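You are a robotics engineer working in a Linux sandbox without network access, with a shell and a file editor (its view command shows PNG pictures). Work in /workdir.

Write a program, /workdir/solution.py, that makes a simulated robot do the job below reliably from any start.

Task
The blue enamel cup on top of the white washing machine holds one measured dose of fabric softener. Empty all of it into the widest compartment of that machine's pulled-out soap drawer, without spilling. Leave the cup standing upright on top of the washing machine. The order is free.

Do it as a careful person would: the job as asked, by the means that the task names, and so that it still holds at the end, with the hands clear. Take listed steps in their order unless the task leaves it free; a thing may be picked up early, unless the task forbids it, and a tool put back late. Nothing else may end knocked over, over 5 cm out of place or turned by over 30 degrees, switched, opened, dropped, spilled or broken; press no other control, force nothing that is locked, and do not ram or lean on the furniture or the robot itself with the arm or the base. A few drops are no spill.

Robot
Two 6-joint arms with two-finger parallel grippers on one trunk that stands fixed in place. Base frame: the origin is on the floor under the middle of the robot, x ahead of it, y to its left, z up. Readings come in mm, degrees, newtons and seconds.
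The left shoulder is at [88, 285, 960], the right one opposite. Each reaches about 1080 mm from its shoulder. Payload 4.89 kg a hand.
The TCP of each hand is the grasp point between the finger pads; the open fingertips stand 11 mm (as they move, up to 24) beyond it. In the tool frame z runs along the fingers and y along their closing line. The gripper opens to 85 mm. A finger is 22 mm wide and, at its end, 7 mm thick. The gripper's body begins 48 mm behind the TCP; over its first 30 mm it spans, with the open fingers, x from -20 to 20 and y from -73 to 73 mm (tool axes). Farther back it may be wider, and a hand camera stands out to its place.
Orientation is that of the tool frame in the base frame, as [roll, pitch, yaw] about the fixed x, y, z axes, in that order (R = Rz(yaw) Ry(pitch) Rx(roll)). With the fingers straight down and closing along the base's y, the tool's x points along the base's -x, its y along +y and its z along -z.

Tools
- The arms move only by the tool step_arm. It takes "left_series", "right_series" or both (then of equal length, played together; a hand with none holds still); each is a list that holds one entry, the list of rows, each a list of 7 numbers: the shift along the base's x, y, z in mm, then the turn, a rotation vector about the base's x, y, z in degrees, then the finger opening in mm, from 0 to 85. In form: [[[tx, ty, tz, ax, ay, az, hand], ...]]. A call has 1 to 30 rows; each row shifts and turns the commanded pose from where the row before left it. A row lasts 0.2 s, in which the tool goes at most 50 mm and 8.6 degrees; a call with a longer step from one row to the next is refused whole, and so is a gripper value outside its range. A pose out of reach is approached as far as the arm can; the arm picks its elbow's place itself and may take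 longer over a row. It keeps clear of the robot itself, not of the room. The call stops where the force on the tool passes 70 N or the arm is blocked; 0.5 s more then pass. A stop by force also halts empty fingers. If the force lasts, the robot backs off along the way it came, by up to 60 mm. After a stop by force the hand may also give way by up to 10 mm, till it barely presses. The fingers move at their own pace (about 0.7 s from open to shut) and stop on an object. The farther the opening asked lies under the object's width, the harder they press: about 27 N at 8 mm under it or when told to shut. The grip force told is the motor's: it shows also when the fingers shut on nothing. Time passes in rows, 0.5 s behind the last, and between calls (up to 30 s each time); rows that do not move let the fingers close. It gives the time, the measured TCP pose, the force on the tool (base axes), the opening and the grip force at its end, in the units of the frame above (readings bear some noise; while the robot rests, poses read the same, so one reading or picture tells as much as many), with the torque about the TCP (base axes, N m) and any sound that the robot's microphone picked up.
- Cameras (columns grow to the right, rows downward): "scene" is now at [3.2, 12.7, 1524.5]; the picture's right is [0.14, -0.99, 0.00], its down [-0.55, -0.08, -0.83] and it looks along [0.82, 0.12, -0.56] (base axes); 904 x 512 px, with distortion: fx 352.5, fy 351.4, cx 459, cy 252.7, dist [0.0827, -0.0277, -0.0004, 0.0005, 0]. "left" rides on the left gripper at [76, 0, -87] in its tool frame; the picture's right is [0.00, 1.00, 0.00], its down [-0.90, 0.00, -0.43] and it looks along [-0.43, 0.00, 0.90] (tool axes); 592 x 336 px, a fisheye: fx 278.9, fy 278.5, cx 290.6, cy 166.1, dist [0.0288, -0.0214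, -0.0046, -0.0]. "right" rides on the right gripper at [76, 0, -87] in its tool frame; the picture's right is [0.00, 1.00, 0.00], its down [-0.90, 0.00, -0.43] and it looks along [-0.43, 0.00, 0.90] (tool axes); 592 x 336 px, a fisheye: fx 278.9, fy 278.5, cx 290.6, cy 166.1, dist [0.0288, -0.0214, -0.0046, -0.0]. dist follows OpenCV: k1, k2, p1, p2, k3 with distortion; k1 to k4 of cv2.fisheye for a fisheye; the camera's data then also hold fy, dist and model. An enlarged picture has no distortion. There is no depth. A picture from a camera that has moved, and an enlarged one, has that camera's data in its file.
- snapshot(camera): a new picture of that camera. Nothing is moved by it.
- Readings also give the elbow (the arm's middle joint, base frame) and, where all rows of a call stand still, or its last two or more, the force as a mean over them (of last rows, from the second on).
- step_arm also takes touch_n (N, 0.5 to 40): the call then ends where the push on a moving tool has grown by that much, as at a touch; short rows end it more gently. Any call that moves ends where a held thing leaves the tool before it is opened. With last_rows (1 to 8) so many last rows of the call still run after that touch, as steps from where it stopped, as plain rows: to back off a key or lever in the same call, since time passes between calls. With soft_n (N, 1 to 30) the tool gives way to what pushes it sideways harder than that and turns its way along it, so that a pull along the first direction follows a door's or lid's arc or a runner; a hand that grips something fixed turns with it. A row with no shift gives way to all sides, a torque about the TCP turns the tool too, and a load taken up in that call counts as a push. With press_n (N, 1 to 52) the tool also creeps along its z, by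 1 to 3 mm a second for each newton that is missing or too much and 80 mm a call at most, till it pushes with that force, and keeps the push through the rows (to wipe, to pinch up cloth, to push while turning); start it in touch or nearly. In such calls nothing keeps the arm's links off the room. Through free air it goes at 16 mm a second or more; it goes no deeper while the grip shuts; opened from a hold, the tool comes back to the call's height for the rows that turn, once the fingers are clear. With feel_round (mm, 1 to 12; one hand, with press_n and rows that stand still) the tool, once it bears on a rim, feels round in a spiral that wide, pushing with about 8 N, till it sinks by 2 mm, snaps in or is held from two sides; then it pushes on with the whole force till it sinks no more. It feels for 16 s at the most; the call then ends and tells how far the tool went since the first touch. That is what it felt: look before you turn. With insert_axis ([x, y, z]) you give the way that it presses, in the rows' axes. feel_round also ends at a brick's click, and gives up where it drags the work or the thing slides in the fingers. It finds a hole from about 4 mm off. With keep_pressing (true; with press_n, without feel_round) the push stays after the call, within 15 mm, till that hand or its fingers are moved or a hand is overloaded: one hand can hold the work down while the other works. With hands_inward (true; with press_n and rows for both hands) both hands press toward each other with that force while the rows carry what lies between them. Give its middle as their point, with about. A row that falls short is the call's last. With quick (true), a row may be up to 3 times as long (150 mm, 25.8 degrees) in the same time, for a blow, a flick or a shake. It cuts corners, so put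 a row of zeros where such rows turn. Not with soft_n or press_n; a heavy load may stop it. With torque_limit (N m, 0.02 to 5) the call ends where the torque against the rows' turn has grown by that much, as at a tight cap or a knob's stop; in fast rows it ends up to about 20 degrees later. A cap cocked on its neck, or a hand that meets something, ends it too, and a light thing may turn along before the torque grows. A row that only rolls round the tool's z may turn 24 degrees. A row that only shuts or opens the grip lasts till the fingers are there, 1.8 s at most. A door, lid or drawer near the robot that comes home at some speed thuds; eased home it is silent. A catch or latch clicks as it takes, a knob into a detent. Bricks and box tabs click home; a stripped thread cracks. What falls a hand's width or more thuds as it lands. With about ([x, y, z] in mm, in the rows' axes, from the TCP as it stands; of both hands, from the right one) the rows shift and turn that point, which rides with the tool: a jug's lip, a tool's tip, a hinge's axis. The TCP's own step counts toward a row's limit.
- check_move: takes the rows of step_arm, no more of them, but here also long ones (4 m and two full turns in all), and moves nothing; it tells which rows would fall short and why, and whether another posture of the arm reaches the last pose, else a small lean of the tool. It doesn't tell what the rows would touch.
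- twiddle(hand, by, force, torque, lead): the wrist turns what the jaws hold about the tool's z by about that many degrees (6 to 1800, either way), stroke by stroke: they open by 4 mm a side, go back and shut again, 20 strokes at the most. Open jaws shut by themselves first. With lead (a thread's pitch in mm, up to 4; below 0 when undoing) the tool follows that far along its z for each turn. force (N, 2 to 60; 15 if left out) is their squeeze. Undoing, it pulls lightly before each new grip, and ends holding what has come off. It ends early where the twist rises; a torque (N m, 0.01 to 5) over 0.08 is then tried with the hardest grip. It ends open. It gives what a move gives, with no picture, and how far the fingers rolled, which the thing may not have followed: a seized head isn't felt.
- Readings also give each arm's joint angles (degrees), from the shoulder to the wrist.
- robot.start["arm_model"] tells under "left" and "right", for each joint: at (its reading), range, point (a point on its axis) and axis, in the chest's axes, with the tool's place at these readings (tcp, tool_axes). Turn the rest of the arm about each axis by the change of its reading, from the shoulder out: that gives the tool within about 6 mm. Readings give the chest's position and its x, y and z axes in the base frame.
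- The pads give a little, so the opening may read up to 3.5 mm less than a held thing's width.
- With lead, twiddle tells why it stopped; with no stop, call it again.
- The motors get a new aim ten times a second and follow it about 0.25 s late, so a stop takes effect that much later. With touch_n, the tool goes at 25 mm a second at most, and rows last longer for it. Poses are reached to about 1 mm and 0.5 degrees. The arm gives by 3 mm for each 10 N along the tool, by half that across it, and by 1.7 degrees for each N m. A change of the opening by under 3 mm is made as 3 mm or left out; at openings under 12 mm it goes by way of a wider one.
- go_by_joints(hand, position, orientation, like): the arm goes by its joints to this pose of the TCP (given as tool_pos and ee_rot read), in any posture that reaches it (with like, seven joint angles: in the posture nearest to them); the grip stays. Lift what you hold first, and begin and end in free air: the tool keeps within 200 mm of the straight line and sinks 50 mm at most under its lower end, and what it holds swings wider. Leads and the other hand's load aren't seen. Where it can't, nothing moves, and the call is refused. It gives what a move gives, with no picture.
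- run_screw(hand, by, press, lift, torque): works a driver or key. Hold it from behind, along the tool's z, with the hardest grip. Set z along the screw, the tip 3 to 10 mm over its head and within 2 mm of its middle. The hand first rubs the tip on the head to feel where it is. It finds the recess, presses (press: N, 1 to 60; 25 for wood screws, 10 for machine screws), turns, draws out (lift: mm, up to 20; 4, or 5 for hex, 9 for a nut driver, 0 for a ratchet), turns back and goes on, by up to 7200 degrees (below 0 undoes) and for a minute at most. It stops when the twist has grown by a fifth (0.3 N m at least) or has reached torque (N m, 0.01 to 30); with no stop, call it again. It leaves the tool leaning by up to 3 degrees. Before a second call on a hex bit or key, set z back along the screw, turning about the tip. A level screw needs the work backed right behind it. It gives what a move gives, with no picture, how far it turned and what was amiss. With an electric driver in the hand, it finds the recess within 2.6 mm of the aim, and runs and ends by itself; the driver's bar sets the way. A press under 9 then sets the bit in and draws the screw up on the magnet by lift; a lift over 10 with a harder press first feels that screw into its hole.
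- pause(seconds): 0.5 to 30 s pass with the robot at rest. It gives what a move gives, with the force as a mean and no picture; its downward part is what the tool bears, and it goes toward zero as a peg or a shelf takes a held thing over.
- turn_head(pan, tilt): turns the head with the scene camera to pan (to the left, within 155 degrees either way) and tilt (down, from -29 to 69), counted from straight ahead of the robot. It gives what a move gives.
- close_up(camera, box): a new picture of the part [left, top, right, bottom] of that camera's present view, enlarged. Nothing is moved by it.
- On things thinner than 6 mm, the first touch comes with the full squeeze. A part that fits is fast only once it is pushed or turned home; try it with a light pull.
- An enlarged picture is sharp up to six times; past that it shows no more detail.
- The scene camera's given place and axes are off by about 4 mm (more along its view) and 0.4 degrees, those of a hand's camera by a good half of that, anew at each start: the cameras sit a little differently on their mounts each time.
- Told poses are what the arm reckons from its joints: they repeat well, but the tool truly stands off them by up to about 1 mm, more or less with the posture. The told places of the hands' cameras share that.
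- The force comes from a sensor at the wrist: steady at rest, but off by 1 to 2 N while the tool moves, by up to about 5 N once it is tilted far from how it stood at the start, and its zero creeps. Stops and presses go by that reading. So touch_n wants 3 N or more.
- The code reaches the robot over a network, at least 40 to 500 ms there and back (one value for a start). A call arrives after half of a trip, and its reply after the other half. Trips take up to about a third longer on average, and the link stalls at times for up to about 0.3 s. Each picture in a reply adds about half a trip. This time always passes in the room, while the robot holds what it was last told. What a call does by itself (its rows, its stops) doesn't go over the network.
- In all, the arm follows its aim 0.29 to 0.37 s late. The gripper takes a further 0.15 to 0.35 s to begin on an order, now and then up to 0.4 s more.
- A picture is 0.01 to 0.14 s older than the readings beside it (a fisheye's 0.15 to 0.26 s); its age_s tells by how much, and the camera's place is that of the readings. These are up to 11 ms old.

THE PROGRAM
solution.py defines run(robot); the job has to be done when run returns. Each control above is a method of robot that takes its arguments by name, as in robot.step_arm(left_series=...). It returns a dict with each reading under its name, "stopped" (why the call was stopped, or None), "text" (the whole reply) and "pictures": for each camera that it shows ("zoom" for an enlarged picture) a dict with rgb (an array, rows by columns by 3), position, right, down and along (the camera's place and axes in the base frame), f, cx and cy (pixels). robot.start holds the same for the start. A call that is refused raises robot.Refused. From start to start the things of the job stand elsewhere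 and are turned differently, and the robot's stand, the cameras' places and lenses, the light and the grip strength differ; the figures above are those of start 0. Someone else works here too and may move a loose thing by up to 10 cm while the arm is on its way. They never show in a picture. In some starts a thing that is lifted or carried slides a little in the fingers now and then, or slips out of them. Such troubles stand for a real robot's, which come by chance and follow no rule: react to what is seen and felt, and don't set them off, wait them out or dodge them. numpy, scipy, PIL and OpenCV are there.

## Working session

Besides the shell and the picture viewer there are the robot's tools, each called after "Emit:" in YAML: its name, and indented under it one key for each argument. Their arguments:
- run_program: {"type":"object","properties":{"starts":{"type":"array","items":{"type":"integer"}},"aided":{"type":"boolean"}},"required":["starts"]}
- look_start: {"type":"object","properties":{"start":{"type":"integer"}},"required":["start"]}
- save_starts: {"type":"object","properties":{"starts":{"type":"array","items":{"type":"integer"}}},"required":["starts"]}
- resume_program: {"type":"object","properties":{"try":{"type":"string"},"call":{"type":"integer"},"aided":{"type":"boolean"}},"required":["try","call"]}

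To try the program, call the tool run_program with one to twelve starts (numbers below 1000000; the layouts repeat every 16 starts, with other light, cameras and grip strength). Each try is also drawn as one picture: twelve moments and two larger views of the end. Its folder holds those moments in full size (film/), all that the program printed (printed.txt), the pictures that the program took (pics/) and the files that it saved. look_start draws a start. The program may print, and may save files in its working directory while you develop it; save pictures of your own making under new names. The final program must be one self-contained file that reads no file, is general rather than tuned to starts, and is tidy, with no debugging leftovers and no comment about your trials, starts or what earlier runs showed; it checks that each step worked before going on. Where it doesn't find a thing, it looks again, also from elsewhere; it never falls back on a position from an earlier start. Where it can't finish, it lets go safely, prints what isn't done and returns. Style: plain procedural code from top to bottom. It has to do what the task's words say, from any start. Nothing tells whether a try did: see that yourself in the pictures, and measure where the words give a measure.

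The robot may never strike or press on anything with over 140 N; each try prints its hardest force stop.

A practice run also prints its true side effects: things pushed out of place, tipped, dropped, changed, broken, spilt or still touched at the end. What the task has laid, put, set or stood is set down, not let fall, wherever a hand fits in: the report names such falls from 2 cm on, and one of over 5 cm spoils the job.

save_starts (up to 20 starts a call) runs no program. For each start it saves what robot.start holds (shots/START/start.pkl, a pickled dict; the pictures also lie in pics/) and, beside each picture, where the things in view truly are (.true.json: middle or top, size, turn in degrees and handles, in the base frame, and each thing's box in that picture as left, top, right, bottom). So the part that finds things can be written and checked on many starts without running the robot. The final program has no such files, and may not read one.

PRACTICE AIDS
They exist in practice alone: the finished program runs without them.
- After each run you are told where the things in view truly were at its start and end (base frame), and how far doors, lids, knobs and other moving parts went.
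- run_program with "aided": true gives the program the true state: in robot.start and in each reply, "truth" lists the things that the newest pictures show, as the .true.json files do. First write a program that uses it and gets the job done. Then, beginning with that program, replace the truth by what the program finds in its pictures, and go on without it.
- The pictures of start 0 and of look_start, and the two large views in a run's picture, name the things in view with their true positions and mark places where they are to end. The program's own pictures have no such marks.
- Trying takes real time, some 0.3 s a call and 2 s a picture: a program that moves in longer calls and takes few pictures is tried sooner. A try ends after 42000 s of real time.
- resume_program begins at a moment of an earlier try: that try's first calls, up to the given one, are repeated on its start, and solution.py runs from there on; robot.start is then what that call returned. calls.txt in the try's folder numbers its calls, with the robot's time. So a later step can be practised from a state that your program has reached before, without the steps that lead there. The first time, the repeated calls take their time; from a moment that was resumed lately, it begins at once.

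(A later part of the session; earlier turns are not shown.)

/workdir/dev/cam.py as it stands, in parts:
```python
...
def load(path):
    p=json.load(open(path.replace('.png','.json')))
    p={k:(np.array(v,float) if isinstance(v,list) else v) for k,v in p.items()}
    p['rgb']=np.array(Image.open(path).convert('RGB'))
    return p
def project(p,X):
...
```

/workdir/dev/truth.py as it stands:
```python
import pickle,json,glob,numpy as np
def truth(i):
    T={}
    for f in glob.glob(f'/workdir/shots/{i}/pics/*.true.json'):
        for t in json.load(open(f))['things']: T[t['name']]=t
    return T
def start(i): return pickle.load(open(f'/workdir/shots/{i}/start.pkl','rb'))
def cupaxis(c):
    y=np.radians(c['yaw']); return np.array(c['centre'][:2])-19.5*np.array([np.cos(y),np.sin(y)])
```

View /workdir/pics/a.png

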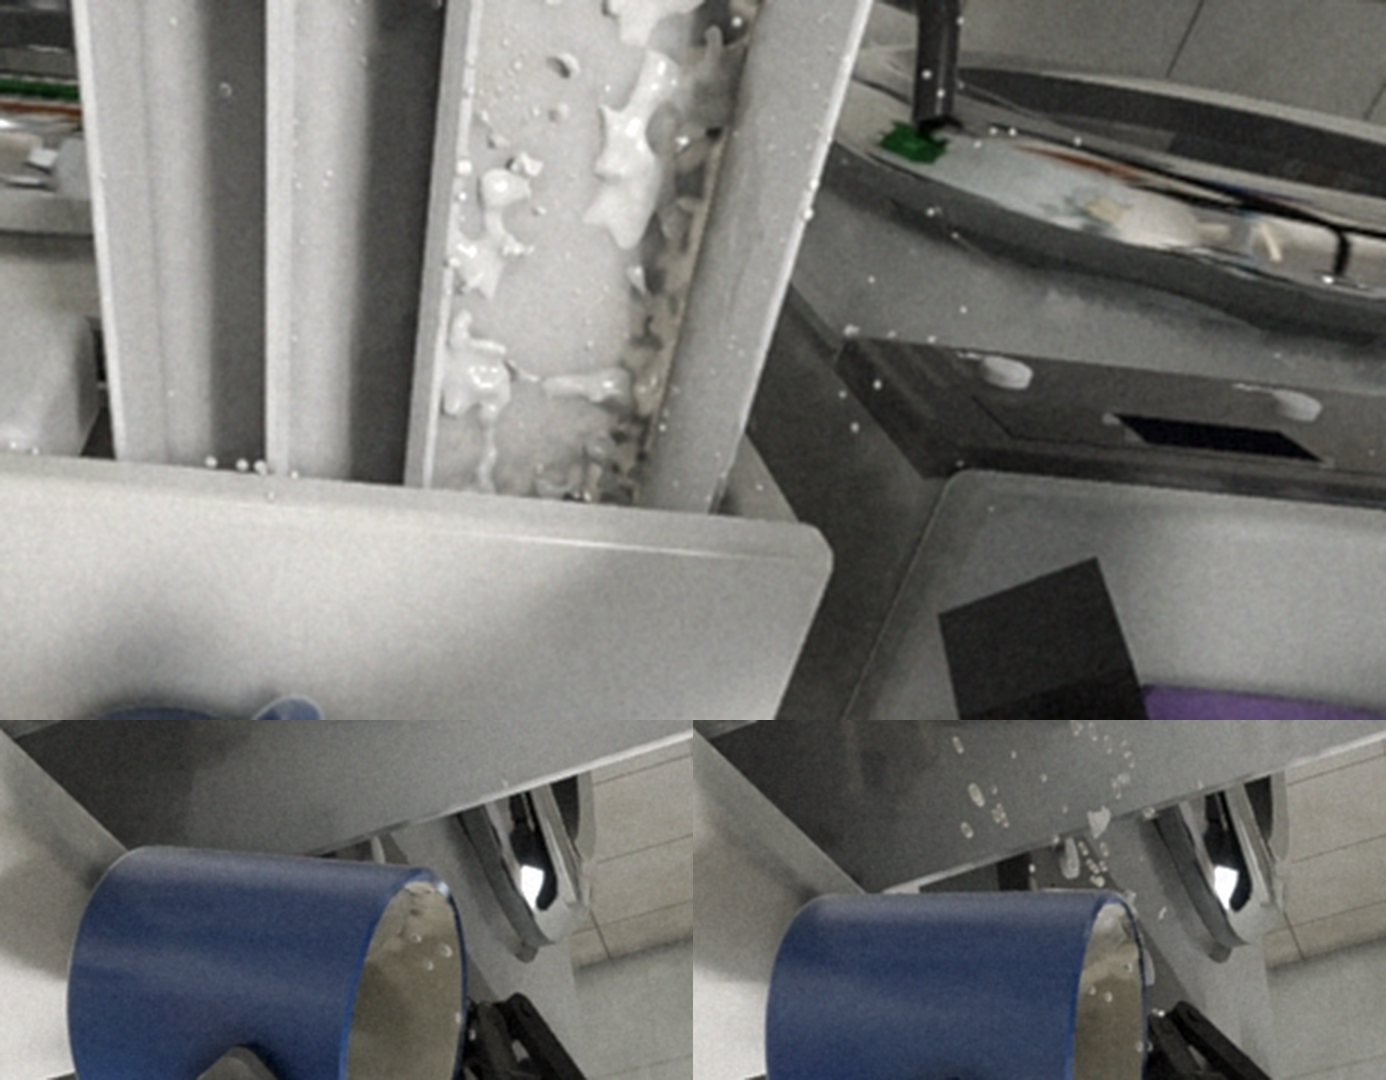

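```bash
cd /workdir; cat > dev/base_collect.py <<'EOF'
import numpy as np, json, pickle
from scipy.spatial.transform import Rotation as Rot
np.set_printoptions(precision=2,suppress=True)
Z=np.array([0,0,1.])
def Rz(a): return Rot.from_euler('z',a,degrees=True).as_matrix()
def Ry(a): return Rot.from_euler('y',a,degrees=True).as_matrix()
S={}
def pose(h): return np.array(S['r'][h+'_tool_pos']),Rot.from_euler('xyz',S['r'][h+'_ee_rot'],degrees=True).as_matrix()
def follow(robot,h,path,op,mm=30,deg=6,**kw):
    P,R=pose(h);rows=[]
    for P1,R1 in path:
        d=P1-P;w=Rot.from_matrix(R1@R.T).as_rotvec(degrees=True)
        n=int(max(1,np.ceil(np.linalg.norm(d)/mm),np.ceil(np.linalg.norm(w)/deg)))
        rows+=[[*map(float,d/n),*map(float,w/n),op]]*n;P,R=P1,R1
    for i in range(0,len(rows),30):
        S['r']=r=robot.step_arm(**{h+'_series':[rows[i:i+30]]},**kw)
        if r['stopped'] or 'reach' in r['text']: print('!!',r['stopped'],[l for l in r['text'].split('\n') if 'reach' in l or 'sound' in l])
def zoom(robot,p,X,half):
    c=X-p['position'];u=p['cx']+p['f']*(c@p['right'])/(c@p['along']);v=p['cy']+p['f']*(c@p['down'])/(c@p['along'])
    return robot.close_up(camera='scene',box=[int(u-half*1.76),int(v-half),int(u+half*1.76),int(v+half)])['pictures']['zoom']
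EOF
cp dev/base_collect.py solution.py; cat >> solution.py <<'EOF'
def run(robot):
    s=S['r']=robot.start
    T={t['name']:t for t in s['truth']}
    c=T['enamel cup'];y=np.radians(c['yaw']);cup=np.array([*(np.array(c['centre'][:2])-19.5*np.array([np.cos(y),np.sin(y)])),850])
    top=np.array([*T['washing machine top']['top'][:2],0]);U=Rz(-45)
    D={'truth':T}
    follow(robot,'left',[(np.array([420,460,1200.]),Ry(180))],85,mm=40)
    follow(robot,'right',[(np.array([380,-380,1200.]),Ry(180))],85,mm=40)
    r=robot.turn_head(pan=5,tilt=38)
    D['scene']=p=robot.snapshot(camera='scene')['pictures']['scene']
    D['wide']=robot.close_up(camera='scene',box=[226,110,678,366])['pictures']['zoom']
    D['cup']=zoom(robot,p,cup+40*Z,43)
    follow(robot,'left',[(top+U@[-187,-400,1040],Rz(20)@Ry(175))],85,mm=40)
    D['drawer']=robot.snapshot(camera='left')['pictures']['left']
    r=robot.close_up(camera='left',box=[146,0,446,300]);D['drawerzoom']=r['pictures']['zoom']
    D['truth2']=r['truth']
    pickle.dump(D,open('data.pkl','wb'))
EOF
```

```text
(no output)
```

Emit:
run_program:
  starts: [0,1,4,5,6,7]
  aided: true

```text
start 0: the program ran to its end; ended at 13 s after 9 calls; force stops 0; side effects: none; picture: runs/006_start0/film.png
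truly, at the start (base frame, mm): enamel cup middle [1050.0, 299.0, 890.0], turned -125.0 degrees; washing machine soap drawer middle [737.0, -33.0, 770.0], slid to 200.0 (shut 0.0, open 200.0); washing machine top top [1149.0, 117.0, 850.0], turned -45.0 degrees; tumble dryer program dial middle [481.0, 347.0, 776.0], turned to 0.0 degrees (shut 0.0, open 315.0); face cloth middle [546.0, 587.0, 853.0], its own corners [[364.0, 573.0, 853.0], [553.0, 409.0, 853.0], [720.0, 598.0, 853.0], [532.0, 762.0, 853.0]], 100% lying open; tumble dryer water tank middle [410.0, 535.0, 768.0], slid to 0.0 (shut 0.0, open 200.0)
truly, at the end (base frame, mm): enamel cup middle [1050.0, 299.0, 890.0], turned -125.0 degrees; washing machine soap drawer middle [737.0, -33.0, 770.0], slid to 200.0 (shut 0.0, open 200.0); washing machine top top [1149.0, 117.0, 850.0], turned -45.0 degrees; washing machine program dial middle [941.0, -84.0, 776.0], turned to 0.0 degrees (shut 0.0, open 315.0); tumble dryer start button middle [671.0, 169.0, 760.0], slid to -0.0 (shut 0.0, open 2.0); tumble dryer power button middle [597.0, 243.0, 760.0], slid to -0.0 (shut 0.0, open 2.0)
truly, parts that move: washing machine soap drawer slides from 0 (shut) to 200 (open) mm: 200 at the start, 200 to 200 on the way, 200 at the end; tumble dryer program dial turns from 0 (shut) to 315 (open) degrees: 0 at the start, 0 to 0 on the way, 0 at the end; tumble dryer water tank slides from 0 (shut) to 200 (open) mm: 0 at the start, 0 to 0 on the way, 0 at the end; washing machine program dial turns from 0 (shut) to 315 (open) degrees: 0 at the start, 0 to 0 on the way, 0 at the end; tumble dryer start button slides from 0 (shut) to 2 (open) mm: -0 at the start, -0 to -0 on the way, -0 at the end; tumble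 dryer power button slides from 0 (shut) to 2 (open) mm: -0 at the start, -0 to -0 on the way, -0 at the end

start 1: the program ran to its end; ended at 11 s after 9 calls; force stops 0; side effects: none; picture: runs/006_start1/film.png
truly, at the start (base frame, mm): enamel cup middle [968.0, 217.0, 890.0], turned -166.0 degrees; washing machine soap drawer middle [701.0, 2.0, 770.0], slid to 200.0 (shut 0.0, open 200.0); washing machine top top [1114.0, 152.0, 850.0], turned -45.0 degrees; tumble dryer program dial middle [446.0, 382.0, 776.0], turned to 0.0 degrees (shut 0.0, open 315.0); tumble dryer power button middle [561.0, 279.0, 760.0], slid to -0.0 (shut 0.0, open 2.0); tumble dryer start button middle [635.0, 204.0, 760.0], slid to -0.0 (shut 0.0, open 2.0); face cloth middle [511.0, 623.0, 853.0], its own corners [[329.0, 609.0, 853.0], [517.0, 445.0, 853.0], [684.0, 634.0, 853.0], [496.0, 797.0, 853.0]], 100% lying open; wool scarf middle [765.0, 483.0, 853.0], its own corners [[542.0, 383.0, 853.0], [652.0, 268.0, 853.0], [982.0, 585.0, 853.0], [872.0, 700.0, 853.0]], 100% lying open
truly, at the end (base frame, mm): enamel cup middle [968.0, 217.0, 890.0], turned -166.0 degrees; washing machine soap drawer middle [701.0, 2.0, 770.0], slid to 200.0 (shut 0.0, open 200.0); washing machine top top [1114.0, 152.0, 850.0], turned -45.0 degrees; washing machine program dial middle [906.0, -49.0, 776.0], turned to 0.0 degrees (shut 0.0, open 315.0); tumble dryer start button middle [635.0, 204.0, 760.0], slid to -0.0 (shut 0.0, open 2.0); tumble dryer power button middle [561.0, 279.0, 760.0], slid to -0.0 (shut 0.0, open 2.0); softener bottle middle [1093.0, 173.0, 975.0], turned -45.0 degrees; hand towel middle [670.0, -702.0, 1094.0], its own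 corners [[764.0, -595.0, 977.0], [565.0, -782.0, 981.0], [581.0, -803.0, 978.0], [779.0, -617.0, 982.0]], 15% lying open
truly, parts that move: washing machine soap drawer slides from 0 (shut) to 200 (open) mm: 200 at the start, 200 to 200 on the way, 200 at the end; tumble dryer program dial turns from 0 (shut) to 315 (open) degrees: 0 at the start, 0 to 0 on the way, 0 at the end; tumble dryer power button slides from 0 (shut) to 2 (open) mm: -0 at the start, -0 to -0 on the way, -0 at the end; tumble dryer start button slides from 0 (shut) to 2 (open) mm: -0 at the start, -0 to -0 on the way, -0 at the end; tumble dryer water tank slides from 0 (shut) to 200 (open) mm: 0 at the start, 0 to 0 on the way, 0 at the end; washing machine program dial turns from 0 (shut) to 315 (open) degrees: 0 at the start, 0 to 0 on the way, 0 at the end

start 4: the program ran to its end; ended at 9 s after 9 calls; force stops 0; side effects: none; picture: runs/006_start4/film.png
truly, at the start (base frame, mm): enamel cup middle [941.0, 179.0, 890.0], turned 31.0 degrees; washing machine soap drawer middle [772.0, 2.0, 770.0], slid to 200.0 (shut 0.0, open 200.0); washing machine top top [1184.0, 152.0, 850.0], turned -45.0 degrees; face cloth middle [582.0, 622.0, 853.0], its own corners [[400.0, 608.0, 853.0], [588.0, 445.0, 853.0], [755.0, 634.0, 853.0], [567.0, 797.0, 853.0]], 100% lying open; tumble dryer program dial middle [517.0, 382.0, 776.0], turned to 0.0 degrees (shut 0.0, open 315.0); wool wash bottle middle [786.0, 707.0, 1470.0], turned -41.0 degrees; wool scarf middle [836.0, 483.0, 853.0], its own corners [[613.0, 382.0, 853.0], [723.0, 268.0, 853.0], [1053.0, 585.0, 853.0], [943.0, 699.0, 853.0]], 100% lying open
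truly, at the end (base frame, mm): enamel cup middle [941.0, 179.0, 890.0], turned 31.0 degrees; washing machine soap drawer middle [772.0, 2.0, 770.0], slid to 200.0 (shut 0.0, open 200.0); washing machine top top [1184.0, 152.0, 850.0], turned -45.0 degrees; washing machine program dial middle [976.0, -49.0, 776.0], turned to 0.0 degrees (shut 0.0, open 315.0); tumble dryer start button middle [706.0, 204.0, 760.0], slid to -0.0 (shut 0.0, open 2.0); tumble dryer power button middle [632.0, 278.0, 760.0], slid to -0.0 (shut 0.0, open 2.0); softener bottle middle [1159.0, 177.0, 975.0], turned -45.0 degrees
truly, parts that move: washing machine soap drawer slides from 0 (shut) to 200 (open) mm: 200 at the start, 200 to 200 on the way, 200 at the end; tumble dryer program dial turns from 0 (shut) to 315 (open) degrees: 0 at the start, 0 to 0 on the way, 0 at the end; tumble dryer water tank slides from 0 (shut) to 200 (open) mm: 0 at the start, 0 to 0 on the way, 0 at the end; washing machine program dial turns from 0 (shut) to 315 (open) degrees: 0 at the start, 0 to 0 on the way, 0 at the end; tumble dryer start button slides from 0 (shut) to 2 (open) mm: -0 at the start, -0 to -0 on the way, -0 at the end; tumble dryer power button slides from 0 (shut) to 2 (open) mm: -0 at the start, -0 to -0 on the way, -0 at the end

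start 5: the program ran to its end; ended at 10 s after 9 calls; force stops 0; side effects: none; picture: runs/006_start5/film.png
truly, at the start (base frame, mm): enamel cup middle [821.0, 215.0, 890.0], turned -22.0 degrees; washing machine soap drawer middle [666.0, 37.0, 770.0], slid to 200.0 (shut 0.0, open 200.0); washing machine top top [1078.0, 187.0, 850.0], turned -45.0 degrees; tumble dryer program dial middle [411.0, 418.0, 776.0], turned to 0.0 degrees (shut 0.0, open 315.0); tumble dryer power button middle [526.0, 314.0, 760.0], slid to -0.0 (shut 0.0, open 2.0); tumble dryer start button middle [600.0, 239.0, 760.0], slid to -0.0 (shut 0.0, open 2.0)
truly, at the end (base frame, mm): enamel cup middle [821.0, 215.0, 890.0], turned -22.0 degrees; washing machine soap drawer middle [666.0, 37.0, 770.0], slid to 200.0 (shut 0.0, open 200.0); washing machine top top [1078.0, 187.0, 850.0], turned -45.0 degrees; washing machine program dial middle [870.0, -14.0, 776.0], turned to 0.0 degrees (shut 0.0, open 315.0); tumble dryer start button middle [600.0, 239.0, 760.0], slid to -0.0 (shut 0.0, open 2.0); hand towel middle [635.0, -667.0, 1094.0], its own corners [[728.0, -560.0, 977.0], [530.0, -747.0, 981.0], [545.0, -768.0, 978.0], [743.0, -582.0, 982.0]], 15% lying open; tumble dryer power button middle [526.0, 314.0, 760.0], slid to -0.0 (shut 0.0, open 2.0)
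truly, parts that move: washing machine soap drawer slides from 0 (shut) to 200 (open) mm: 200 at the start, 200 to 200 on the way, 200 at the end; tumble dryer program dial turns from 0 (shut) to 315 (open) degrees: 0 at the start, 0 to 0 on the way, 0 at the end; tumble dryer power button slides from 0 (shut) to 2 (open) mm: -0 at the start, -0 to -0 on the way, -0 at the end; tumble dryer start button slides from 0 (shut) to 2 (open) mm: -0 at the start, -0 to -0 on the way, -0 at the end; washing machine program dial turns from 0 (shut) to 315 (open) degrees: 0 at the start, 0 to 0 on the way, 0 at the end

start 6: the program ran to its end; ended at 11 s after 9 calls; force stops 0; side effects: none; picture: runs/006_start6/film.png
truly, at the start (base frame, mm): enamel cup middle [995.0, 174.0, 890.0], turned -56.0 degrees; washing machine soap drawer middle [701.0, 2.0, 770.0], slid to 200.0 (shut 0.0, open 200.0); washing machine top top [1114.0, 152.0, 850.0], turned -45.0 degrees; tumble dryer power button middle [561.0, 278.0, 760.0], slid to -0.0 (shut 0.0, open 2.0); tumble dryer program dial middle [446.0, 382.0, 776.0], turned to 0.0 degrees (shut 0.0, open 315.0)
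truly, at the end (base frame, mm): enamel cup middle [995.0, 174.0, 890.0], turned -56.0 degrees; washing machine soap drawer middle [701.0, 2.0, 770.0], slid to 200.0 (shut 0.0, open 200.0); washing machine top top [1114.0, 152.0, 850.0], turned -45.0 degrees; washing machine program dial middle [906.0, -49.0, 776.0], turned to 0.0 degrees (shut 0.0, open 315.0); tumble dryer start button middle [635.0, 204.0, 760.0], slid to -0.0 (shut 0.0, open 2.0); tumble dryer power button middle [561.0, 278.0, 760.0], slid to -0.0 (shut 0.0, open 2.0); softener bottle middle [1110.0, 78.0, 975.0], turned -45.0 degrees; hand towel middle [670.0, -702.0, 1094.0], its own corners [[763.0, -595.0, 977.0], [565.0, -782.0, 981.0], [580.0, -803.0, 978.0], [778.0, -617.0, 982.0]], 15% lying open
truly, parts that move: washing machine soap drawer slides from 0 (shut) to 200 (open) mm: 200 at the start, 200 to 200 on the way, 200 at the end; tumble dryer power button slides from 0 (shut) to 2 (open) mm: -0 at the start, -0 to -0 on the way, -0 at the end; tumble dryer program dial turns from 0 (shut) to 315 (open) degrees: 0 at the start, 0 to 0 on the way, 0 at the end; tumble dryer water tank slides from 0 (shut) to 200 (open) mm: 0 at the start, 0 to 0 on the way, 0 at the end; washing machine program dial turns from 0 (shut) to 315 (open) degrees: 0 at the start, 0 to 0 on the way, 0 at the end; tumble dryer start button slides from 0 (shut) to 2 (open) mm: -0 at the start, -0 to -0 on the way, -0 at the end

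start 7: the program ran to its end; ended at 10 s after 9 calls; force stops 0; side effects: none; picture: runs/006_start7/film.png
truly, at the start (base frame, mm): enamel cup middle [1013.0, 280.0, 890.0], turned 101.0 degrees; washing machine soap drawer middle [772.0, 2.0, 770.0], slid to 200.0 (shut 0.0, open 200.0); washing machine top top [1184.0, 152.0, 850.0], turned -45.0 degrees; tumble dryer program dial middle [517.0, 382.0, 776.0], turned to 0.0 degrees (shut 0.0, open 315.0); tumble dryer power button middle [632.0, 278.0, 760.0], slid to -0.0 (shut 0.0, open 2.0); face cloth middle [582.0, 622.0, 853.0], its own corners [[400.0, 608.0, 853.0], [588.0, 445.0, 853.0], [755.0, 634.0, 853.0], [567.0, 797.0, 853.0]], 100% lying open
truly, at the end (base frame, mm): enamel cup middle [1013.0, 280.0, 890.0], turned 101.0 degrees; washing machine soap drawer middle [772.0, 2.0, 770.0], slid to 200.0 (shut 0.0, open 200.0); washing machine top top [1184.0, 152.0, 850.0], turned -45.0 degrees; washing machine program dial middle [976.0, -49.0, 776.0], turned to 0.0 degrees (shut 0.0, open 315.0); tumble dryer start button middle [706.0, 204.0, 760.0], slid to -0.0 (shut 0.0, open 2.0); tumble dryer power button middle [632.0, 278.0, 760.0], slid to -0.0 (shut 0.0, open 2.0)
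truly, parts that move: washing machine soap drawer slides from 0 (shut) to 200 (open) mm: 200 at the start, 200 to 200 on the way, 200 at the end; tumble dryer program dial turns from 0 (shut) to 315 (open) degrees: 0 at the start, 0 to 0 on the way, 0 at the end; tumble dryer power button slides from 0 (shut) to 2 (open) mm: -0 at the start, -0 to -0 on the way, -0 at the end; tumble dryer water tank slides from 0 (shut) to 200 (open) mm: 0 at the start, 0 to 0 on the way, 0 at the end; washing machine program dial turns from 0 (shut) to 315 (open) degrees: 0 at the start, 0 to 0 on the way, 0 at the end; tumble dryer start button slides from 0 (shut) to 2 (open) mm: -0 at the start, -0 to -0 on the way, -0 at the end
```

```bash
cd /workdir; ls runs/006_start0 runs/006_start0/pics; grep -h '!!' runs/006*/printed.txt; cd dev; cat > v1.py <<'EOF'
from cam import *
import pickle
from scipy.spatial.transform import Rotation as Rot
U=Rot.from_euler('z',-45,degrees=True).as_matrix()
def rect(p,top,z,u0,u1,v0,v1,s):
    vs,us=np.meshgrid(np.arange(v1,v0,-s),np.arange(u0,u1,s),indexing='ij')
    X=np.stack([us,vs,0*us+z],-1)@U.T+top
    uv=project(p,X).astype(np.float32)
    return cv2.remap(p['rgb'],uv[...,0],uv[...,1],cv2.INTER_CUBIC)
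if __name__=='__main__':
    D=pickle.load(open('../runs/006_start0/data.pkl','rb'))
    top=np.array([*D['truth']['washing machine top']['top'][:2],0])
    a=Image.fromarray(D['wide']['rgb']);b=Image.fromarray(D['drawerzoom']['rgb']);c=Image.fromarray(D['cup']['rgb'])
    M=Image.new('RGB',(1500,1030));M.paste(a,(0,0));M.paste(b,(906,0));M.paste(c,(0,515));M.paste(Image.fromarray(D['drawer']['rgb']),(906,600));M.save('../pics/a.png')
EOF
python3 v1.py
```

```text
runs/006_start0:
calls.txt
data.pkl
film
film.png
pics
printed.txt
solution.py

runs/006_start0/pics:
000_left.json
000_left.png
000_right.json
000_right.png
000_scene.json
000_scene.png
005_scene.json
005_scene.png
006_zoom.json
006_zoom.png
007_zoom.json
007_zoom.png
010_left.json
010_left.png
011_zoom.json
011_zoom.png
```

View /workdir/pics/a.png

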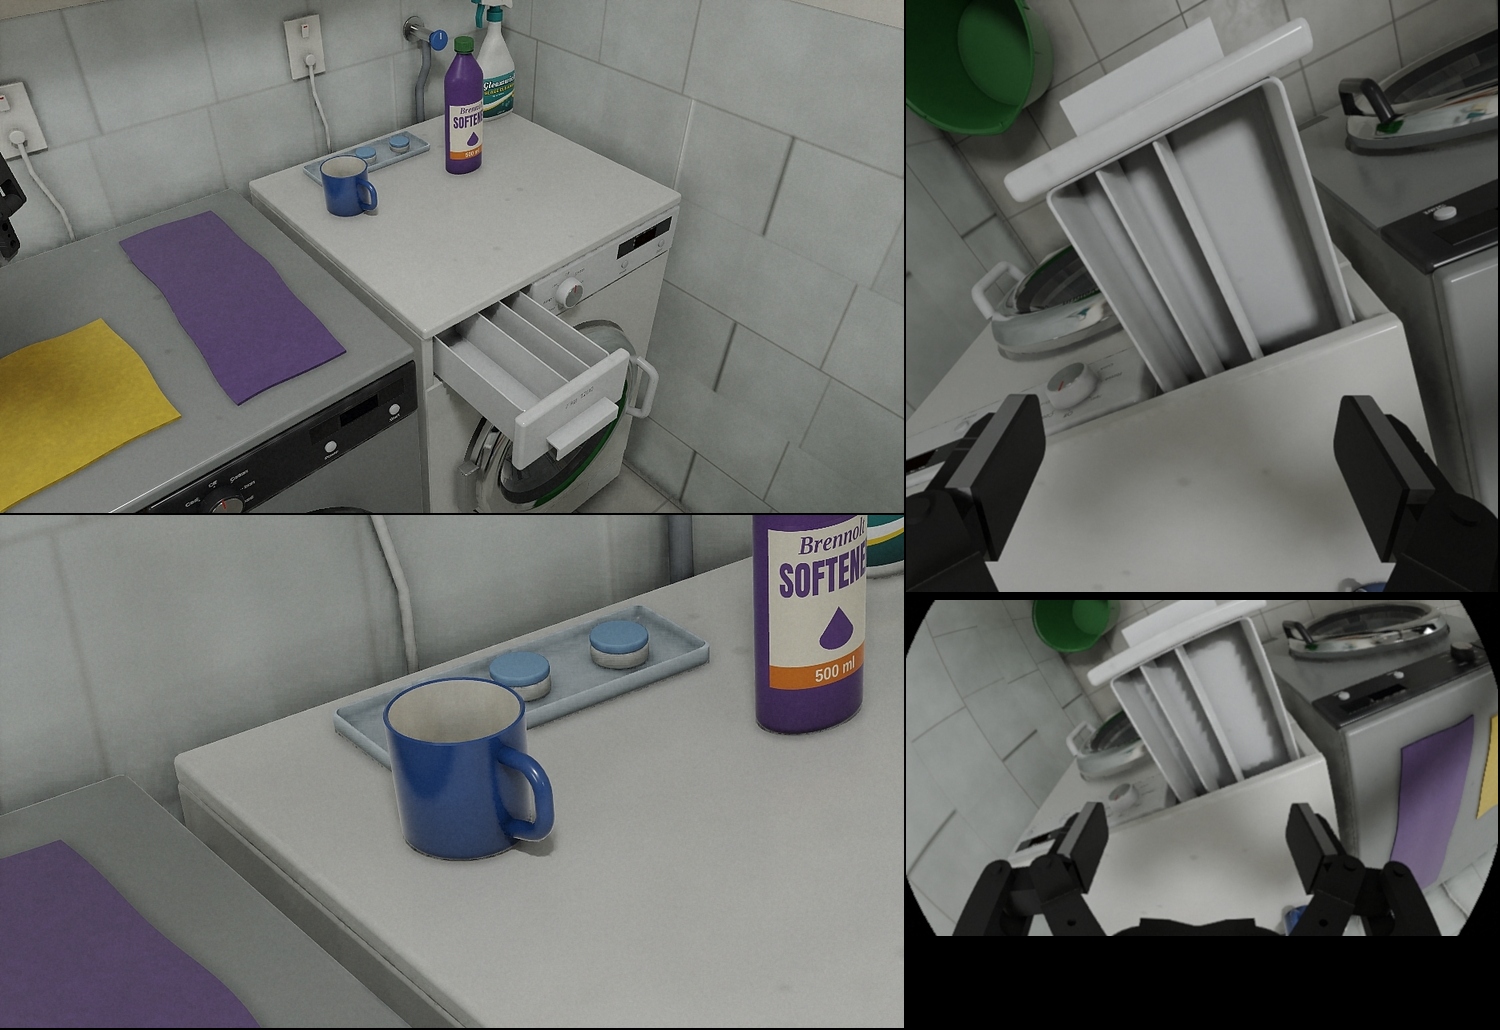

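```bash
cd /workdir/dev; cat > v2.py <<'EOF'
from v1 import *
import glob
Ds=[pickle.load(open(f,'rb')) for f in sorted(glob.glob('../runs/006_start*/data.pkl'))]
out=[]
for key in ('wide','drawerzoom'):
    acc=0
    for D in Ds[:]:
        top=np.array([*D['truth']['washing machine top']['top'][:2],0])
        acc=acc+rect(D[key],top,812,-340,-40,-540,-200,.4).astype(float)
    im=(acc/len(Ds)).astype(np.uint8)
    for k in range(0,850,50):
        if k<750: im[::6,k]=(255,0,0);cv2.putText(im,str(int(k*.4-340)),(k,845),0,.4,(255,255,0))
        im[k,::6]=(255,0,0);cv2.putText(im,str(int(-200-k*.4)),(0,k+12),0,.4,(255,255,0))
    out.append(im)
Image.fromarray(np.hstack(out)).save('../pics/a.png')
# ridge position vs z
from scipy.ndimage import gaussian_filter1d as g
for key in ('wide','drawerzoom'):
  for z in (805,812,819):
    res=[]
    for D in Ds:
        top=np.array([*D['truth']['washing machine top']['top'][:2],0])
        pr=rect(D[key],top,z,-300,-70,-420,-320,.25).astype(float).mean((0,2))
        rd=-g(pr,4,order=2);u=np.arange(-300,-70,.25)
        res.append([u[np.argmax(np.where(abs(u-c)<12,rd,-9))] for c in (-271,-187,-143,-102)])
    print(key,z,np.mean(res,0).round(1),np.std(res,0).round(1))
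EOF
python3 v2.py
```

```text
wide 805 [-266.7 -180.7 -136.4  -94.5] [5.1 5.4 5.5 5.2]
wide 812 [-271.  -185.8 -141.9  -99.5] [4.9 5.2 5.4 5.6]
wide 819 [-274.2 -189.9 -146.4 -104.2] [3. 3. 3. 3.]
drawerzoom 805 [-273.6 -184.3 -139.4  -96.8] [1.7 1.  0.9 1. ]
drawerzoom 812 [-272.3 -185.1 -141.2  -99.5] [1.7 1.  0.9 1. ]
drawerzoom 819 [-271.2 -186.  -143.2 -102.3] [1.6 0.9 0.9 0.9]
```

View /workdir/pics/a.png

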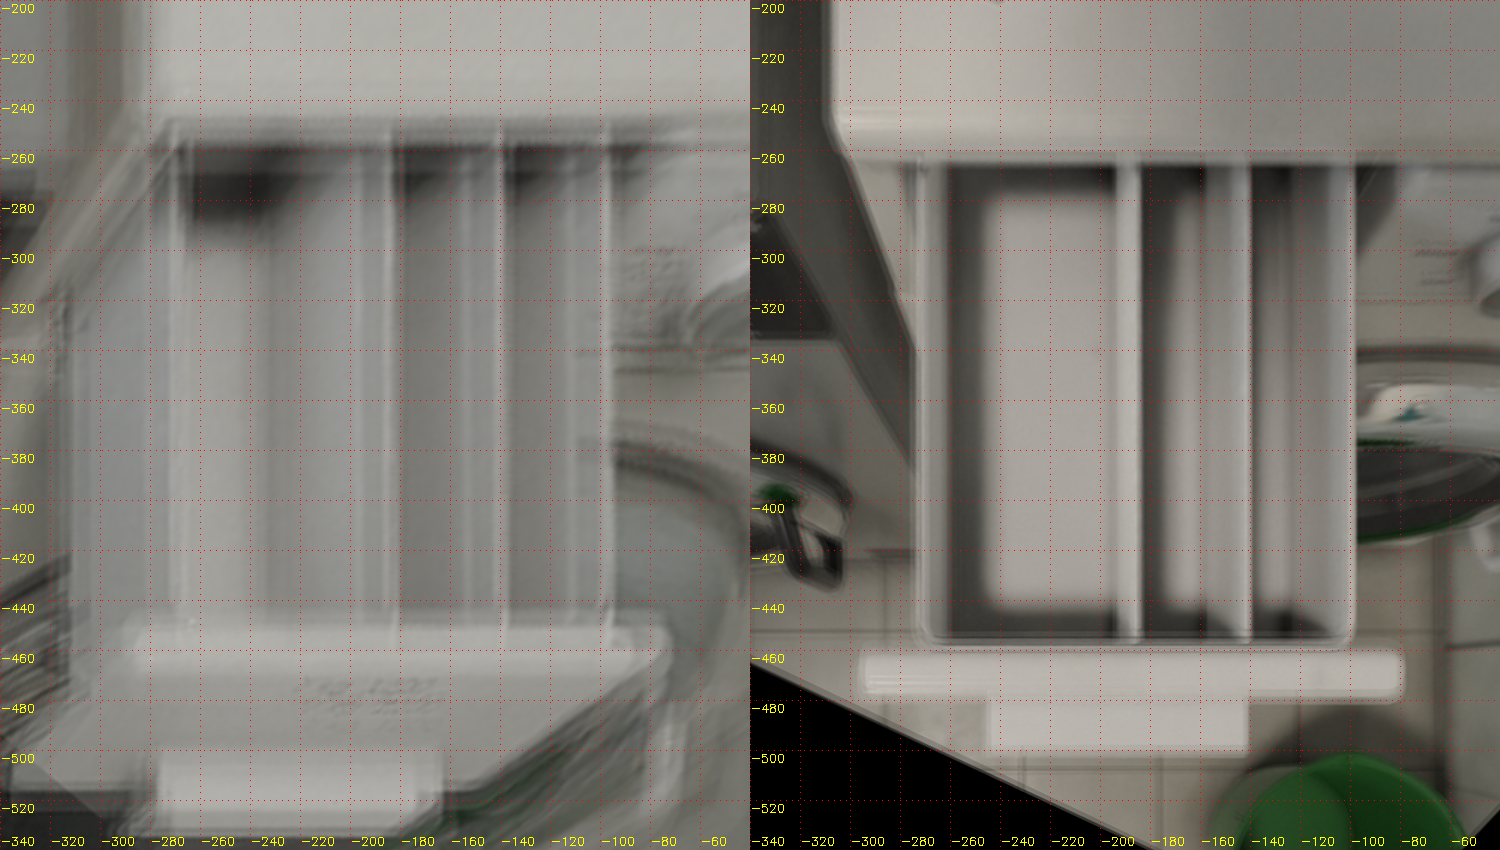

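```bash
cd /workdir/dev; cat > p_plan.py <<'EOF'
import itertools
import numpy as np
from scipy.spatial.transform import Rotation

UP = np.array([0.0, 0.0, 1.0])
SIDE = {"left": 1, "right": -1}
TOP_Z, RIM_Z, PANEL_Z = 850.0, 812.0, 823.0
CUP_R, CUP_H = 40.0, 80.0
HANDLE = np.array([[40, 0, 66], [60, 0, 66], [69, 0, 62], [73, 0, 53], [72, 0, 42], [70, 0, 30],
                   [65, 0, 21], [56, 0, 17], [40, 0, 17]], float)
HANDLE_R = 5.8
PITCH, GRIP_H, CARRY = 42.0, 63.0, 20.0
FULL_TILT = 116.0
ROOM = np.array([[-750, -12, 0, -130, 600, TOP_Z + 5], [-114, -2, 0, 485, 600, TOP_Z],
                 [-88, -185, 740, -84, 0, RIM_Z], [-2, -185, 740, 88, 0, RIM_Z],
                 [-108, -230, 700, 108, -180, PANEL_Z], [-750, 590, 0, 600, 700, 2500],
                 [500, -1500, 0, 600, 700, 2500], [-750, 380, 1290, 600, 700, 1700],
                 [-100, 440, 0, 200, 560, TOP_Z + 22]], float)
JOINT_LOW = np.array([-170, -95, 2, -66, 12, -175])
JOINT_HIGH = np.array([170, 112, 164, 273, 168, 175])
HAND = np.array([(0, s * y, z, r) for s in (1, -1) for y, z, r in ((47, 3, 13), (50, -18, 14), (60, -40, 18), (56, -78, 20))]
                + [(0, 0, z, 41) for z in (-85, -120, -160, -200)] + [(81, 0, -99, 21), (-42, 0, -100, 22)], float)


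def turn(axis, degrees):
    vector = np.radians(degrees)[..., None] * np.eye(3)["xyz".index(axis)]
    return Rotation.from_rotvec(vector.reshape(-1, 3)).as_matrix().reshape(vector.shape[:-1] + (3, 3))


def frame(R, p):
    shape = np.broadcast_shapes(np.shape(R)[:-2], np.shape(p)[:-1])
    T = np.zeros(shape + (4, 4))
    T[..., :3, :3], T[..., :3, 3], T[..., 3, 3] = R, p, 1
    return T


def shifted(T, by):
    return frame(T[..., :3, :3], T[..., :3, 3] + by)


def place(T, points):
    return np.einsum("...ij,nj->...ni", T[..., :3, :3], points) + T[..., None, :3, 3]


def wrap(degrees):
    return (degrees + 180) % 360 - 180


def heading(vector):
    return np.degrees(np.arctan2(vector[..., 1], vector[..., 0]))


def between(A, B, n):
    s = np.linspace(0, 1, n)[:, None]
    w = Rotation.from_matrix(B[:3, :3] @ A[:3, :3].T).as_rotvec()
    return frame(Rotation.from_rotvec(s * w).as_matrix() @ A[:3, :3], A[:3, 3] + s * (B[:3, 3] - A[:3, 3]))


def arm_shape(hand, T):
    side, x, z = SIDE[hand], T[..., :3, 0], T[..., :3, 2]
    shoulder = np.array([60, 420 * side, 960.0])
    wrist = T[..., :3, 3] - 242 * z
    d = wrist - shoulder
    pan = np.arctan2(d[..., 1], d[..., 0]) + side * np.arcsin(np.clip(134 / np.hypot(d[..., 0], d[..., 1]), -1, 1))
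    ahead = np.stack([np.cos(pan), np.sin(pan), 0 * pan], -1)
    inward = side * np.cross(ahead, UP)
    link = side * np.cross(inward, z)
    link /= np.linalg.norm(link, axis=-1, keepdims=True) + 1e-9
    end = wrist - 100 * link
    out, up = ((end - shoulder) * ahead).sum(-1), end[..., 2] - shoulder[2]
    span = np.hypot(out, up)
    bend = np.arccos(np.clip((span ** 2 - 425 ** 2 - 392 ** 2) / (2 * 425 * 392), -1, 1))
    lean = np.arctan2(out, up) - np.arctan2(392 * np.sin(bend), 425 + 392 * np.cos(bend))
    nod = (lean + bend + np.pi / 2 - np.arctan2((link * ahead).sum(-1), link[..., 2]) + 1.33) % (2 * np.pi) - 1.33
    roll = side * np.arctan2((np.cross(link, x) * z).sum(-1), -(x * link).sum(-1))
    joints = np.degrees(np.stack([-side * pan, lean, bend, nod, np.arccos((z * inward).sum(-1)), roll], -1))
    elbow = shoulder + 425 * (np.sin(lean)[..., None] * ahead + np.cos(lean)[..., None] * UP)
    links = [wrist - 20 * z, wrist - 50 * link] + [end - t * inward for t in (0, 50, 100, 147)]
    links += [(1 - s) * (end - 127 * inward) + s * elbow for s in np.linspace(0.15, 1, 6)]
    centres = np.concatenate([place(T, HAND[:, :3]), np.stack(links, -2)], -2)
    return joints, 817 - span, centres, np.r_[HAND[:, 3], [46] * len(links)]


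def clearance(world, centres, radii):
    local = (centres - world["machine"][:3, 3]) @ world["machine"][:3, :3]
    gaps = np.maximum(world["boxes"][:, :3] - local[..., None, :], local[..., None, :] - world["boxes"][:, 3:])
    gap = (np.linalg.norm(np.maximum(gaps, 0), axis=-1) + np.minimum(gaps.max(-1), 0)).min(-1)
    for x, y, radius, top in world["bottles"]:
        sideways = np.hypot(centres[..., 0] - x, centres[..., 1] - y) - radius
        gap = np.minimum(gap, np.maximum(sideways, centres[..., 2] - top))
    return (gap - radii).min(-1)


def arm_margin(world, hand, path):
    joints, reach, centres, radii = arm_shape(hand, path)
    to_stops = np.minimum(joints - JOINT_LOW, JOINT_HIGH - joints)[..., [0, 1, 3, 4, 5]].min(-1)
    margin = np.minimum.reduce([clearance(world, centres, radii), 2 * to_stops, 8 + 1.5 * reach - 100 * (reach < 2)]).min(-1)
    return np.where(np.abs(np.diff(joints, axis=-2)).max((-1, -2)) < 60, margin, -100)


def cup_margin(world, path):
    ring = turn("z", np.arange(0, 360, 15.0))[:, :, 0] * CUP_R
    points = np.concatenate([ring + h * UP for h in (0, CUP_H / 2, CUP_H)] + [HANDLE])
    return clearance(world, place(path, points), np.r_[[0] * 3 * len(ring), [HANDLE_R] * len(HANDLE)]).min(-1)


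def grip_frame(approach):
    return frame(turn("z", approach) @ turn("y", np.float64(90 + PITCH)), GRIP_H * UP)


def pour_path(world, tilt, lip, towards, swing, gap):
    upright = np.clip(1 - tilt / 45, 0, 1)
    R = turn("z", heading(-world["machine"][:3, 1]) + towards + swing * upright) @ turn("y", tilt + 0 * lip)
    lowest = RIM_Z + gap + (TOP_Z + CARRY - RIM_Z - gap) * np.clip((60 - tilt) / 30, 0, 1)
    height = lowest + CUP_H * np.maximum(np.cos(np.radians(tilt)), 0) + 0.5 * np.maximum(tilt - 95, 0)
    foot = world["spot"] + height[..., None] * UP - R @ [CUP_R, 0, CUP_H]
    return frame(R @ turn("z", -lip + 0 * tilt), foot)


def pour_options(world, hand, grip):
    approach = heading(grip[:3, 2])
    options = np.array([(wrap(approach + aside), towards, swing, gap) for aside in range(-60, 61, 15)
                        for towards in (-20, 0, 20) for swing in (-90, -45, 0, 45, 90, 135) for gap in (-4, 6, 16, 30)
                        if abs(wrap(approach + aside)) >= 45], float)
    paths = pour_path(world, np.linspace(0, FULL_TILT, 14), *options.T[..., None])
    margin = np.minimum(arm_margin(world, hand, paths @ grip), cup_margin(world, paths) + 6)
    lip, towards, swing, gap = options.T
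    merit = 2 * np.minimum(margin, 20) - 0.6 * gap - 0.15 * abs(towards) - 0.03 * abs(swing) - 0.3 * np.maximum(75 - abs(lip), 0)
    order = [i for i in np.argsort(-merit) if margin[i] > 8]
    return options[order], merit[order], margin[order]


def carry_path(cup, pour_start):
    return between(shifted(cup, CARRY * UP), pour_start, 12)


def plan_pour(world, hand, cup, grip):
    for option, merit, m in zip(*pour_options(world, hand, grip)):
        path = carry_path(cup, pour_path(world, np.float64(0), *option))
        if arm_margin(world, hand, path @ grip) > 8 and cup_margin(world, path) > 5:
            return option, merit, m
    return None, -np.inf, 0


def plan_grasp(world, cup, hands=("left", "right")):
    approaches = np.array([a for a in range(-180, 180, 5) if abs(a) <= 48 or abs(a) >= 138], float)
    grips = grip_frame(approaches)
    tools = cup @ grips
    paths = np.stack([shifted(tools, -back * tools[:, :3, 2]) for back in (110, 55, 0)] + [shifted(tools, CARRY * UP)], 1)
    found = []
    for hand in hands:
        margin = arm_margin(world, hand, paths)
        roll = np.abs(arm_shape(hand, tools)[0][:, 5])
        merit = np.minimum(margin, 30) - 0.5 * np.maximum(15 - np.abs(np.abs(approaches) - 93) + 45, 0) - 0.1 * roll - 15 * (np.abs(approaches) < 90) * np.maximum(1 - np.abs(approaches) / 35, 0)
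        found += [(merit[i], hand, grips[i], margin[i]) for i in np.flatnonzero(margin > 8)]
    found.sort(key=lambda f: -f[0])
    best = None
    for k, (merit, hand, grip, m0) in enumerate(found):
        if k >= 4 and best:
            break
        option, pour_merit, m = plan_pour(world, hand, cup, grip)
        if option is not None and (best is None or merit + pour_merit > best[0]):
            best = merit + pour_merit, hand, grip, option, m0, m
    return best
EOF
cat > t_plan.py <<'EOF'
from p_plan import *
from truth import *
import time
np.set_printoptions(precision=0,suppress=True)
BOT={0:(66,75),1:(-30,0),2:(-68,0),3:(50,-80),4:(-35,0),5:(80,80),6:(50,-55),7:(48,110),8:(52,-60),9:(-35,10),10:(0,10),11:(45,40),12:(52,80),13:(40,120),14:(5,5),15:(50,115)}
def world_of(i):
    T=truth(i);top=np.array([*T['washing machine top']['top'][:2],0.]);U=turn('z',np.float64(-45))
    M=frame(U,top+U@[-185.5,-275,0]);b=top+U@[*BOT[i%16],0]
    c=T['enamel cup']
    return dict(machine=M,boxes=ROOM,bottles=[(b[0],b[1],34,1102)],spot=M[:3,3]+U@[-43,-110,0]),frame(turn('z',np.float64(c['yaw'])),np.array([*cupaxis(c),850]))
if __name__=='__main__':
  for i in range(16):
    w,cup=world_of(i);t=time.time()
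    b=plan_grasp(w,cup)
    if not b: print(i,'NONE');continue
    a=heading(b[2][:3,2])
    print(i,b[1],'merit %.0f approach %.0f h %.0f aside %.0f'%(b[0],a,heading((cup@b[2])[:3,2]),wrap(b[3][0]-a)),b[3],'m %.0f %.0f  t %.1f'%(b[4],b[5],time.time()-t))
EOF
python3 t_plan.py
```

```text
0 left merit 64 approach 155 h 30 aside 0 [155.   0.   0.   6.] m 48 22  t 6.3
1 left merit 66 approach 160 h -6 aside 0 [160.   0.   0.   6.] m 48 22  t 5.7
2 left merit 61 approach -155 h -65 aside 0 [-155.    0.    0.    6.] m 48 22  t 3.1
3 left merit 66 approach 160 h -8 aside 0 [160.   0.   0.   6.] m 48 22  t 5.7
4 left merit 53 approach -35 h -4 aside -30 [-65. -20.   0.  16.] m 47 20  t 2.2
5 left merit 52 approach 35 h 13 aside 30 [65. 20.  0. 16.] m 48 20  t 2.5
6 left merit 52 approach 45 h -11 aside 15 [60.  0.  0.  6.] m 48 18  t 2.6
7 left merit 61 approach -155 h -54 aside 0 [-155.    0.    0.    6.] m 43 24  t 5.8
8 right merit 63 approach 175 h 29 aside -15 [160.   0.  90.   6.] m 48 19  t 5.5
9 left merit 66 approach 175 h -14 aside 0 [175.   0.   0.   6.] m 48 22  t 5.8
10 left merit 66 approach -165 h -16 aside 0 [-165.    0.    0.    6.] m 39 22  t 5.8
11 left merit 53 approach 35 h -2 aside 30 [65. 20.  0. 16.] m 43 20  t 2.3
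12 left merit 61 approach -150 h -53 aside 0 [-150.    0.    0.    6.] m 39 22  t 5.7
13 left merit 53 approach -35 h -9 aside -30 [-65. -20.   0.  16.] m 48 20  t 2.3
14 left merit 50 approach -35 h -41 aside -30 [-65. -20.   0.  16.] m 48 20  t 2.5
15 left merit 66 approach 170 h -13 aside 0 [170.   0.   0.   6.] m 48 22  t 5.8
```

```bash
cd /workdir; cat > dev/proto_run.py <<'EOF'
S={}
np.set_printoptions(precision=2,suppress=True)
def pose(h): return frame(Rotation.from_euler('xyz',S['r'][h+'_ee_rot'],degrees=True).as_matrix(),np.array(S['r'][h+'_tool_pos']))
def follow(robot,h,path,op,mm=30,deg=6,**kw):
    A=pose(h);rows=[]
    for B in path:
        d=B[:3,3]-A[:3,3];w=Rotation.from_matrix(B[:3,:3]@A[:3,:3].T).as_rotvec(degrees=True)
        n=int(max(1,np.ceil(np.linalg.norm(d)/mm),np.ceil(np.linalg.norm(w)/deg)))
        rows+=[[*map(float,d/n),*map(float,w/n),op]]*n;A=B
    k=int(np.ceil(len(rows)/30));n=int(np.ceil(len(rows)/k))
    for i in range(0,len(rows),n):
        S['r']=r=robot.step_arm(**{h+'_series':[rows[i:i+n]]},**kw)
        print(r['t'],h,r['stopped'],r[h+'_opening'],r[h+'_grip_force'],r[h+'_force'],[l for l in r['text'].split('\n') if 'reach' in l or 'sound' in l])
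    print('   err',pose(h)[:3,3]-A[:3,3])
def weigh(robot,h,t=3):
    r=robot.pause(seconds=t);print('weigh',r['t'],r[h+'_mean force'],r[h+'_wrist_torque'])
def run(robot):
    import pickle
    s=S['r']=robot.start
    T={t['name']:t for t in s['truth']};D={'truth':T}
    c=T['enamel cup'];y=np.radians(c['yaw']);cup=frame(turn('z',np.float64(c['yaw'])),np.array([*(np.array(c['centre'][:2])-19.5*np.array([np.cos(y),np.sin(y)])),850]))
    top=np.array([*T['washing machine top']['top'][:2],0]);U=turn('z',np.float64(-45))
    M=frame(U,top+U@[-185.5,-275,0]);b=top+U@[0,20,0]
    w=dict(machine=M,boxes=ROOM,bottles=[(b[0],b[1],34,1102)],spot=M[:3,3]+U@[-43,-110,0])
    _,h,grip,opt,_,_=plan_grasp(w,cup,('left',))
    print(opt)
    def look(name,box=None):
        r=robot.snapshot(camera=h);D[name]=r['pictures'][h];D[name+'_tool']=pose(h);D[name+'_truth']=r['truth']
        if box: D[name+'_zoom']=robot.close_up(camera=h,box=box)['pictures']['zoom']
    down=turn('y',np.float64(180))
    follow(robot,'right',[frame(down,np.array([380,-380,1200.]))],85,mm=40)
    survey=frame(turn('z',np.float64(45))@turn('y',np.float64(172)),M[:3,3]+U@[0,-115,1040])
    follow(robot,h,[survey],85,mm=40)
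    robot.close_up(camera=h,box=[100,0,500,226])
    G=cup@grip;z=G[:3,2]
    follow(robot,h,[shifted(G,-110*z+30*UP),shifted(G,-110*z)],85)
    look('far',[150,0,440,290])
    follow(robot,h,[shifted(G,-50*z)],85,mm=12)
    look('near',[130,0,460,300])
    weigh(robot,h,2)
    follow(robot,h,[G],85,mm=5,touch_n=5)
    look('at')
    follow(robot,h,[G]*2,60)
    follow(robot,h,[shifted(G,CARRY*UP)],60,mm=5)
    look('held',[130,0,460,330])
    weigh(robot,h,2)
    P=lambda t:pour_path(w,np.array(t,float),*opt)@grip
    follow(robot,h,[P(0)],60,mm=15,deg=4)
    weigh(robot,h,2)
    follow(robot,h,P(np.arange(2,53,2)),60)
    follow(robot,h,P(np.arange(53,97,RATE)),60)
    follow(robot,h,P(np.arange(98,117,2)),60)
    weigh(robot,h,3)
    look('poured')
    follow(robot,h,P(np.arange(116,-1,-4)),60)
    weigh(robot,h,2)
    follow(robot,h,[shifted(G,CARRY*UP)],60,mm=15,deg=4)
    weigh(robot,h,2)
    follow(robot,h,[shifted(G,-6*UP)],60,mm=2,touch_n=3)
    follow(robot,h,[pose(h)]*2,85)
    follow(robot,h,[shifted(G,-110*z)],85,mm=12)
    look('end',[150,0,440,290])
    follow(robot,h,[shifted(G,-110*z+30*UP),survey],85,mm=40)
    robot.close_up(camera=h,box=[100,0,500,226])
    pickle.dump(D,open('data.pkl','wb'))
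RATE=0.75
EOF
cat dev/p_plan.py dev/proto_run.py > solution.py
```

```text
(no output)
```

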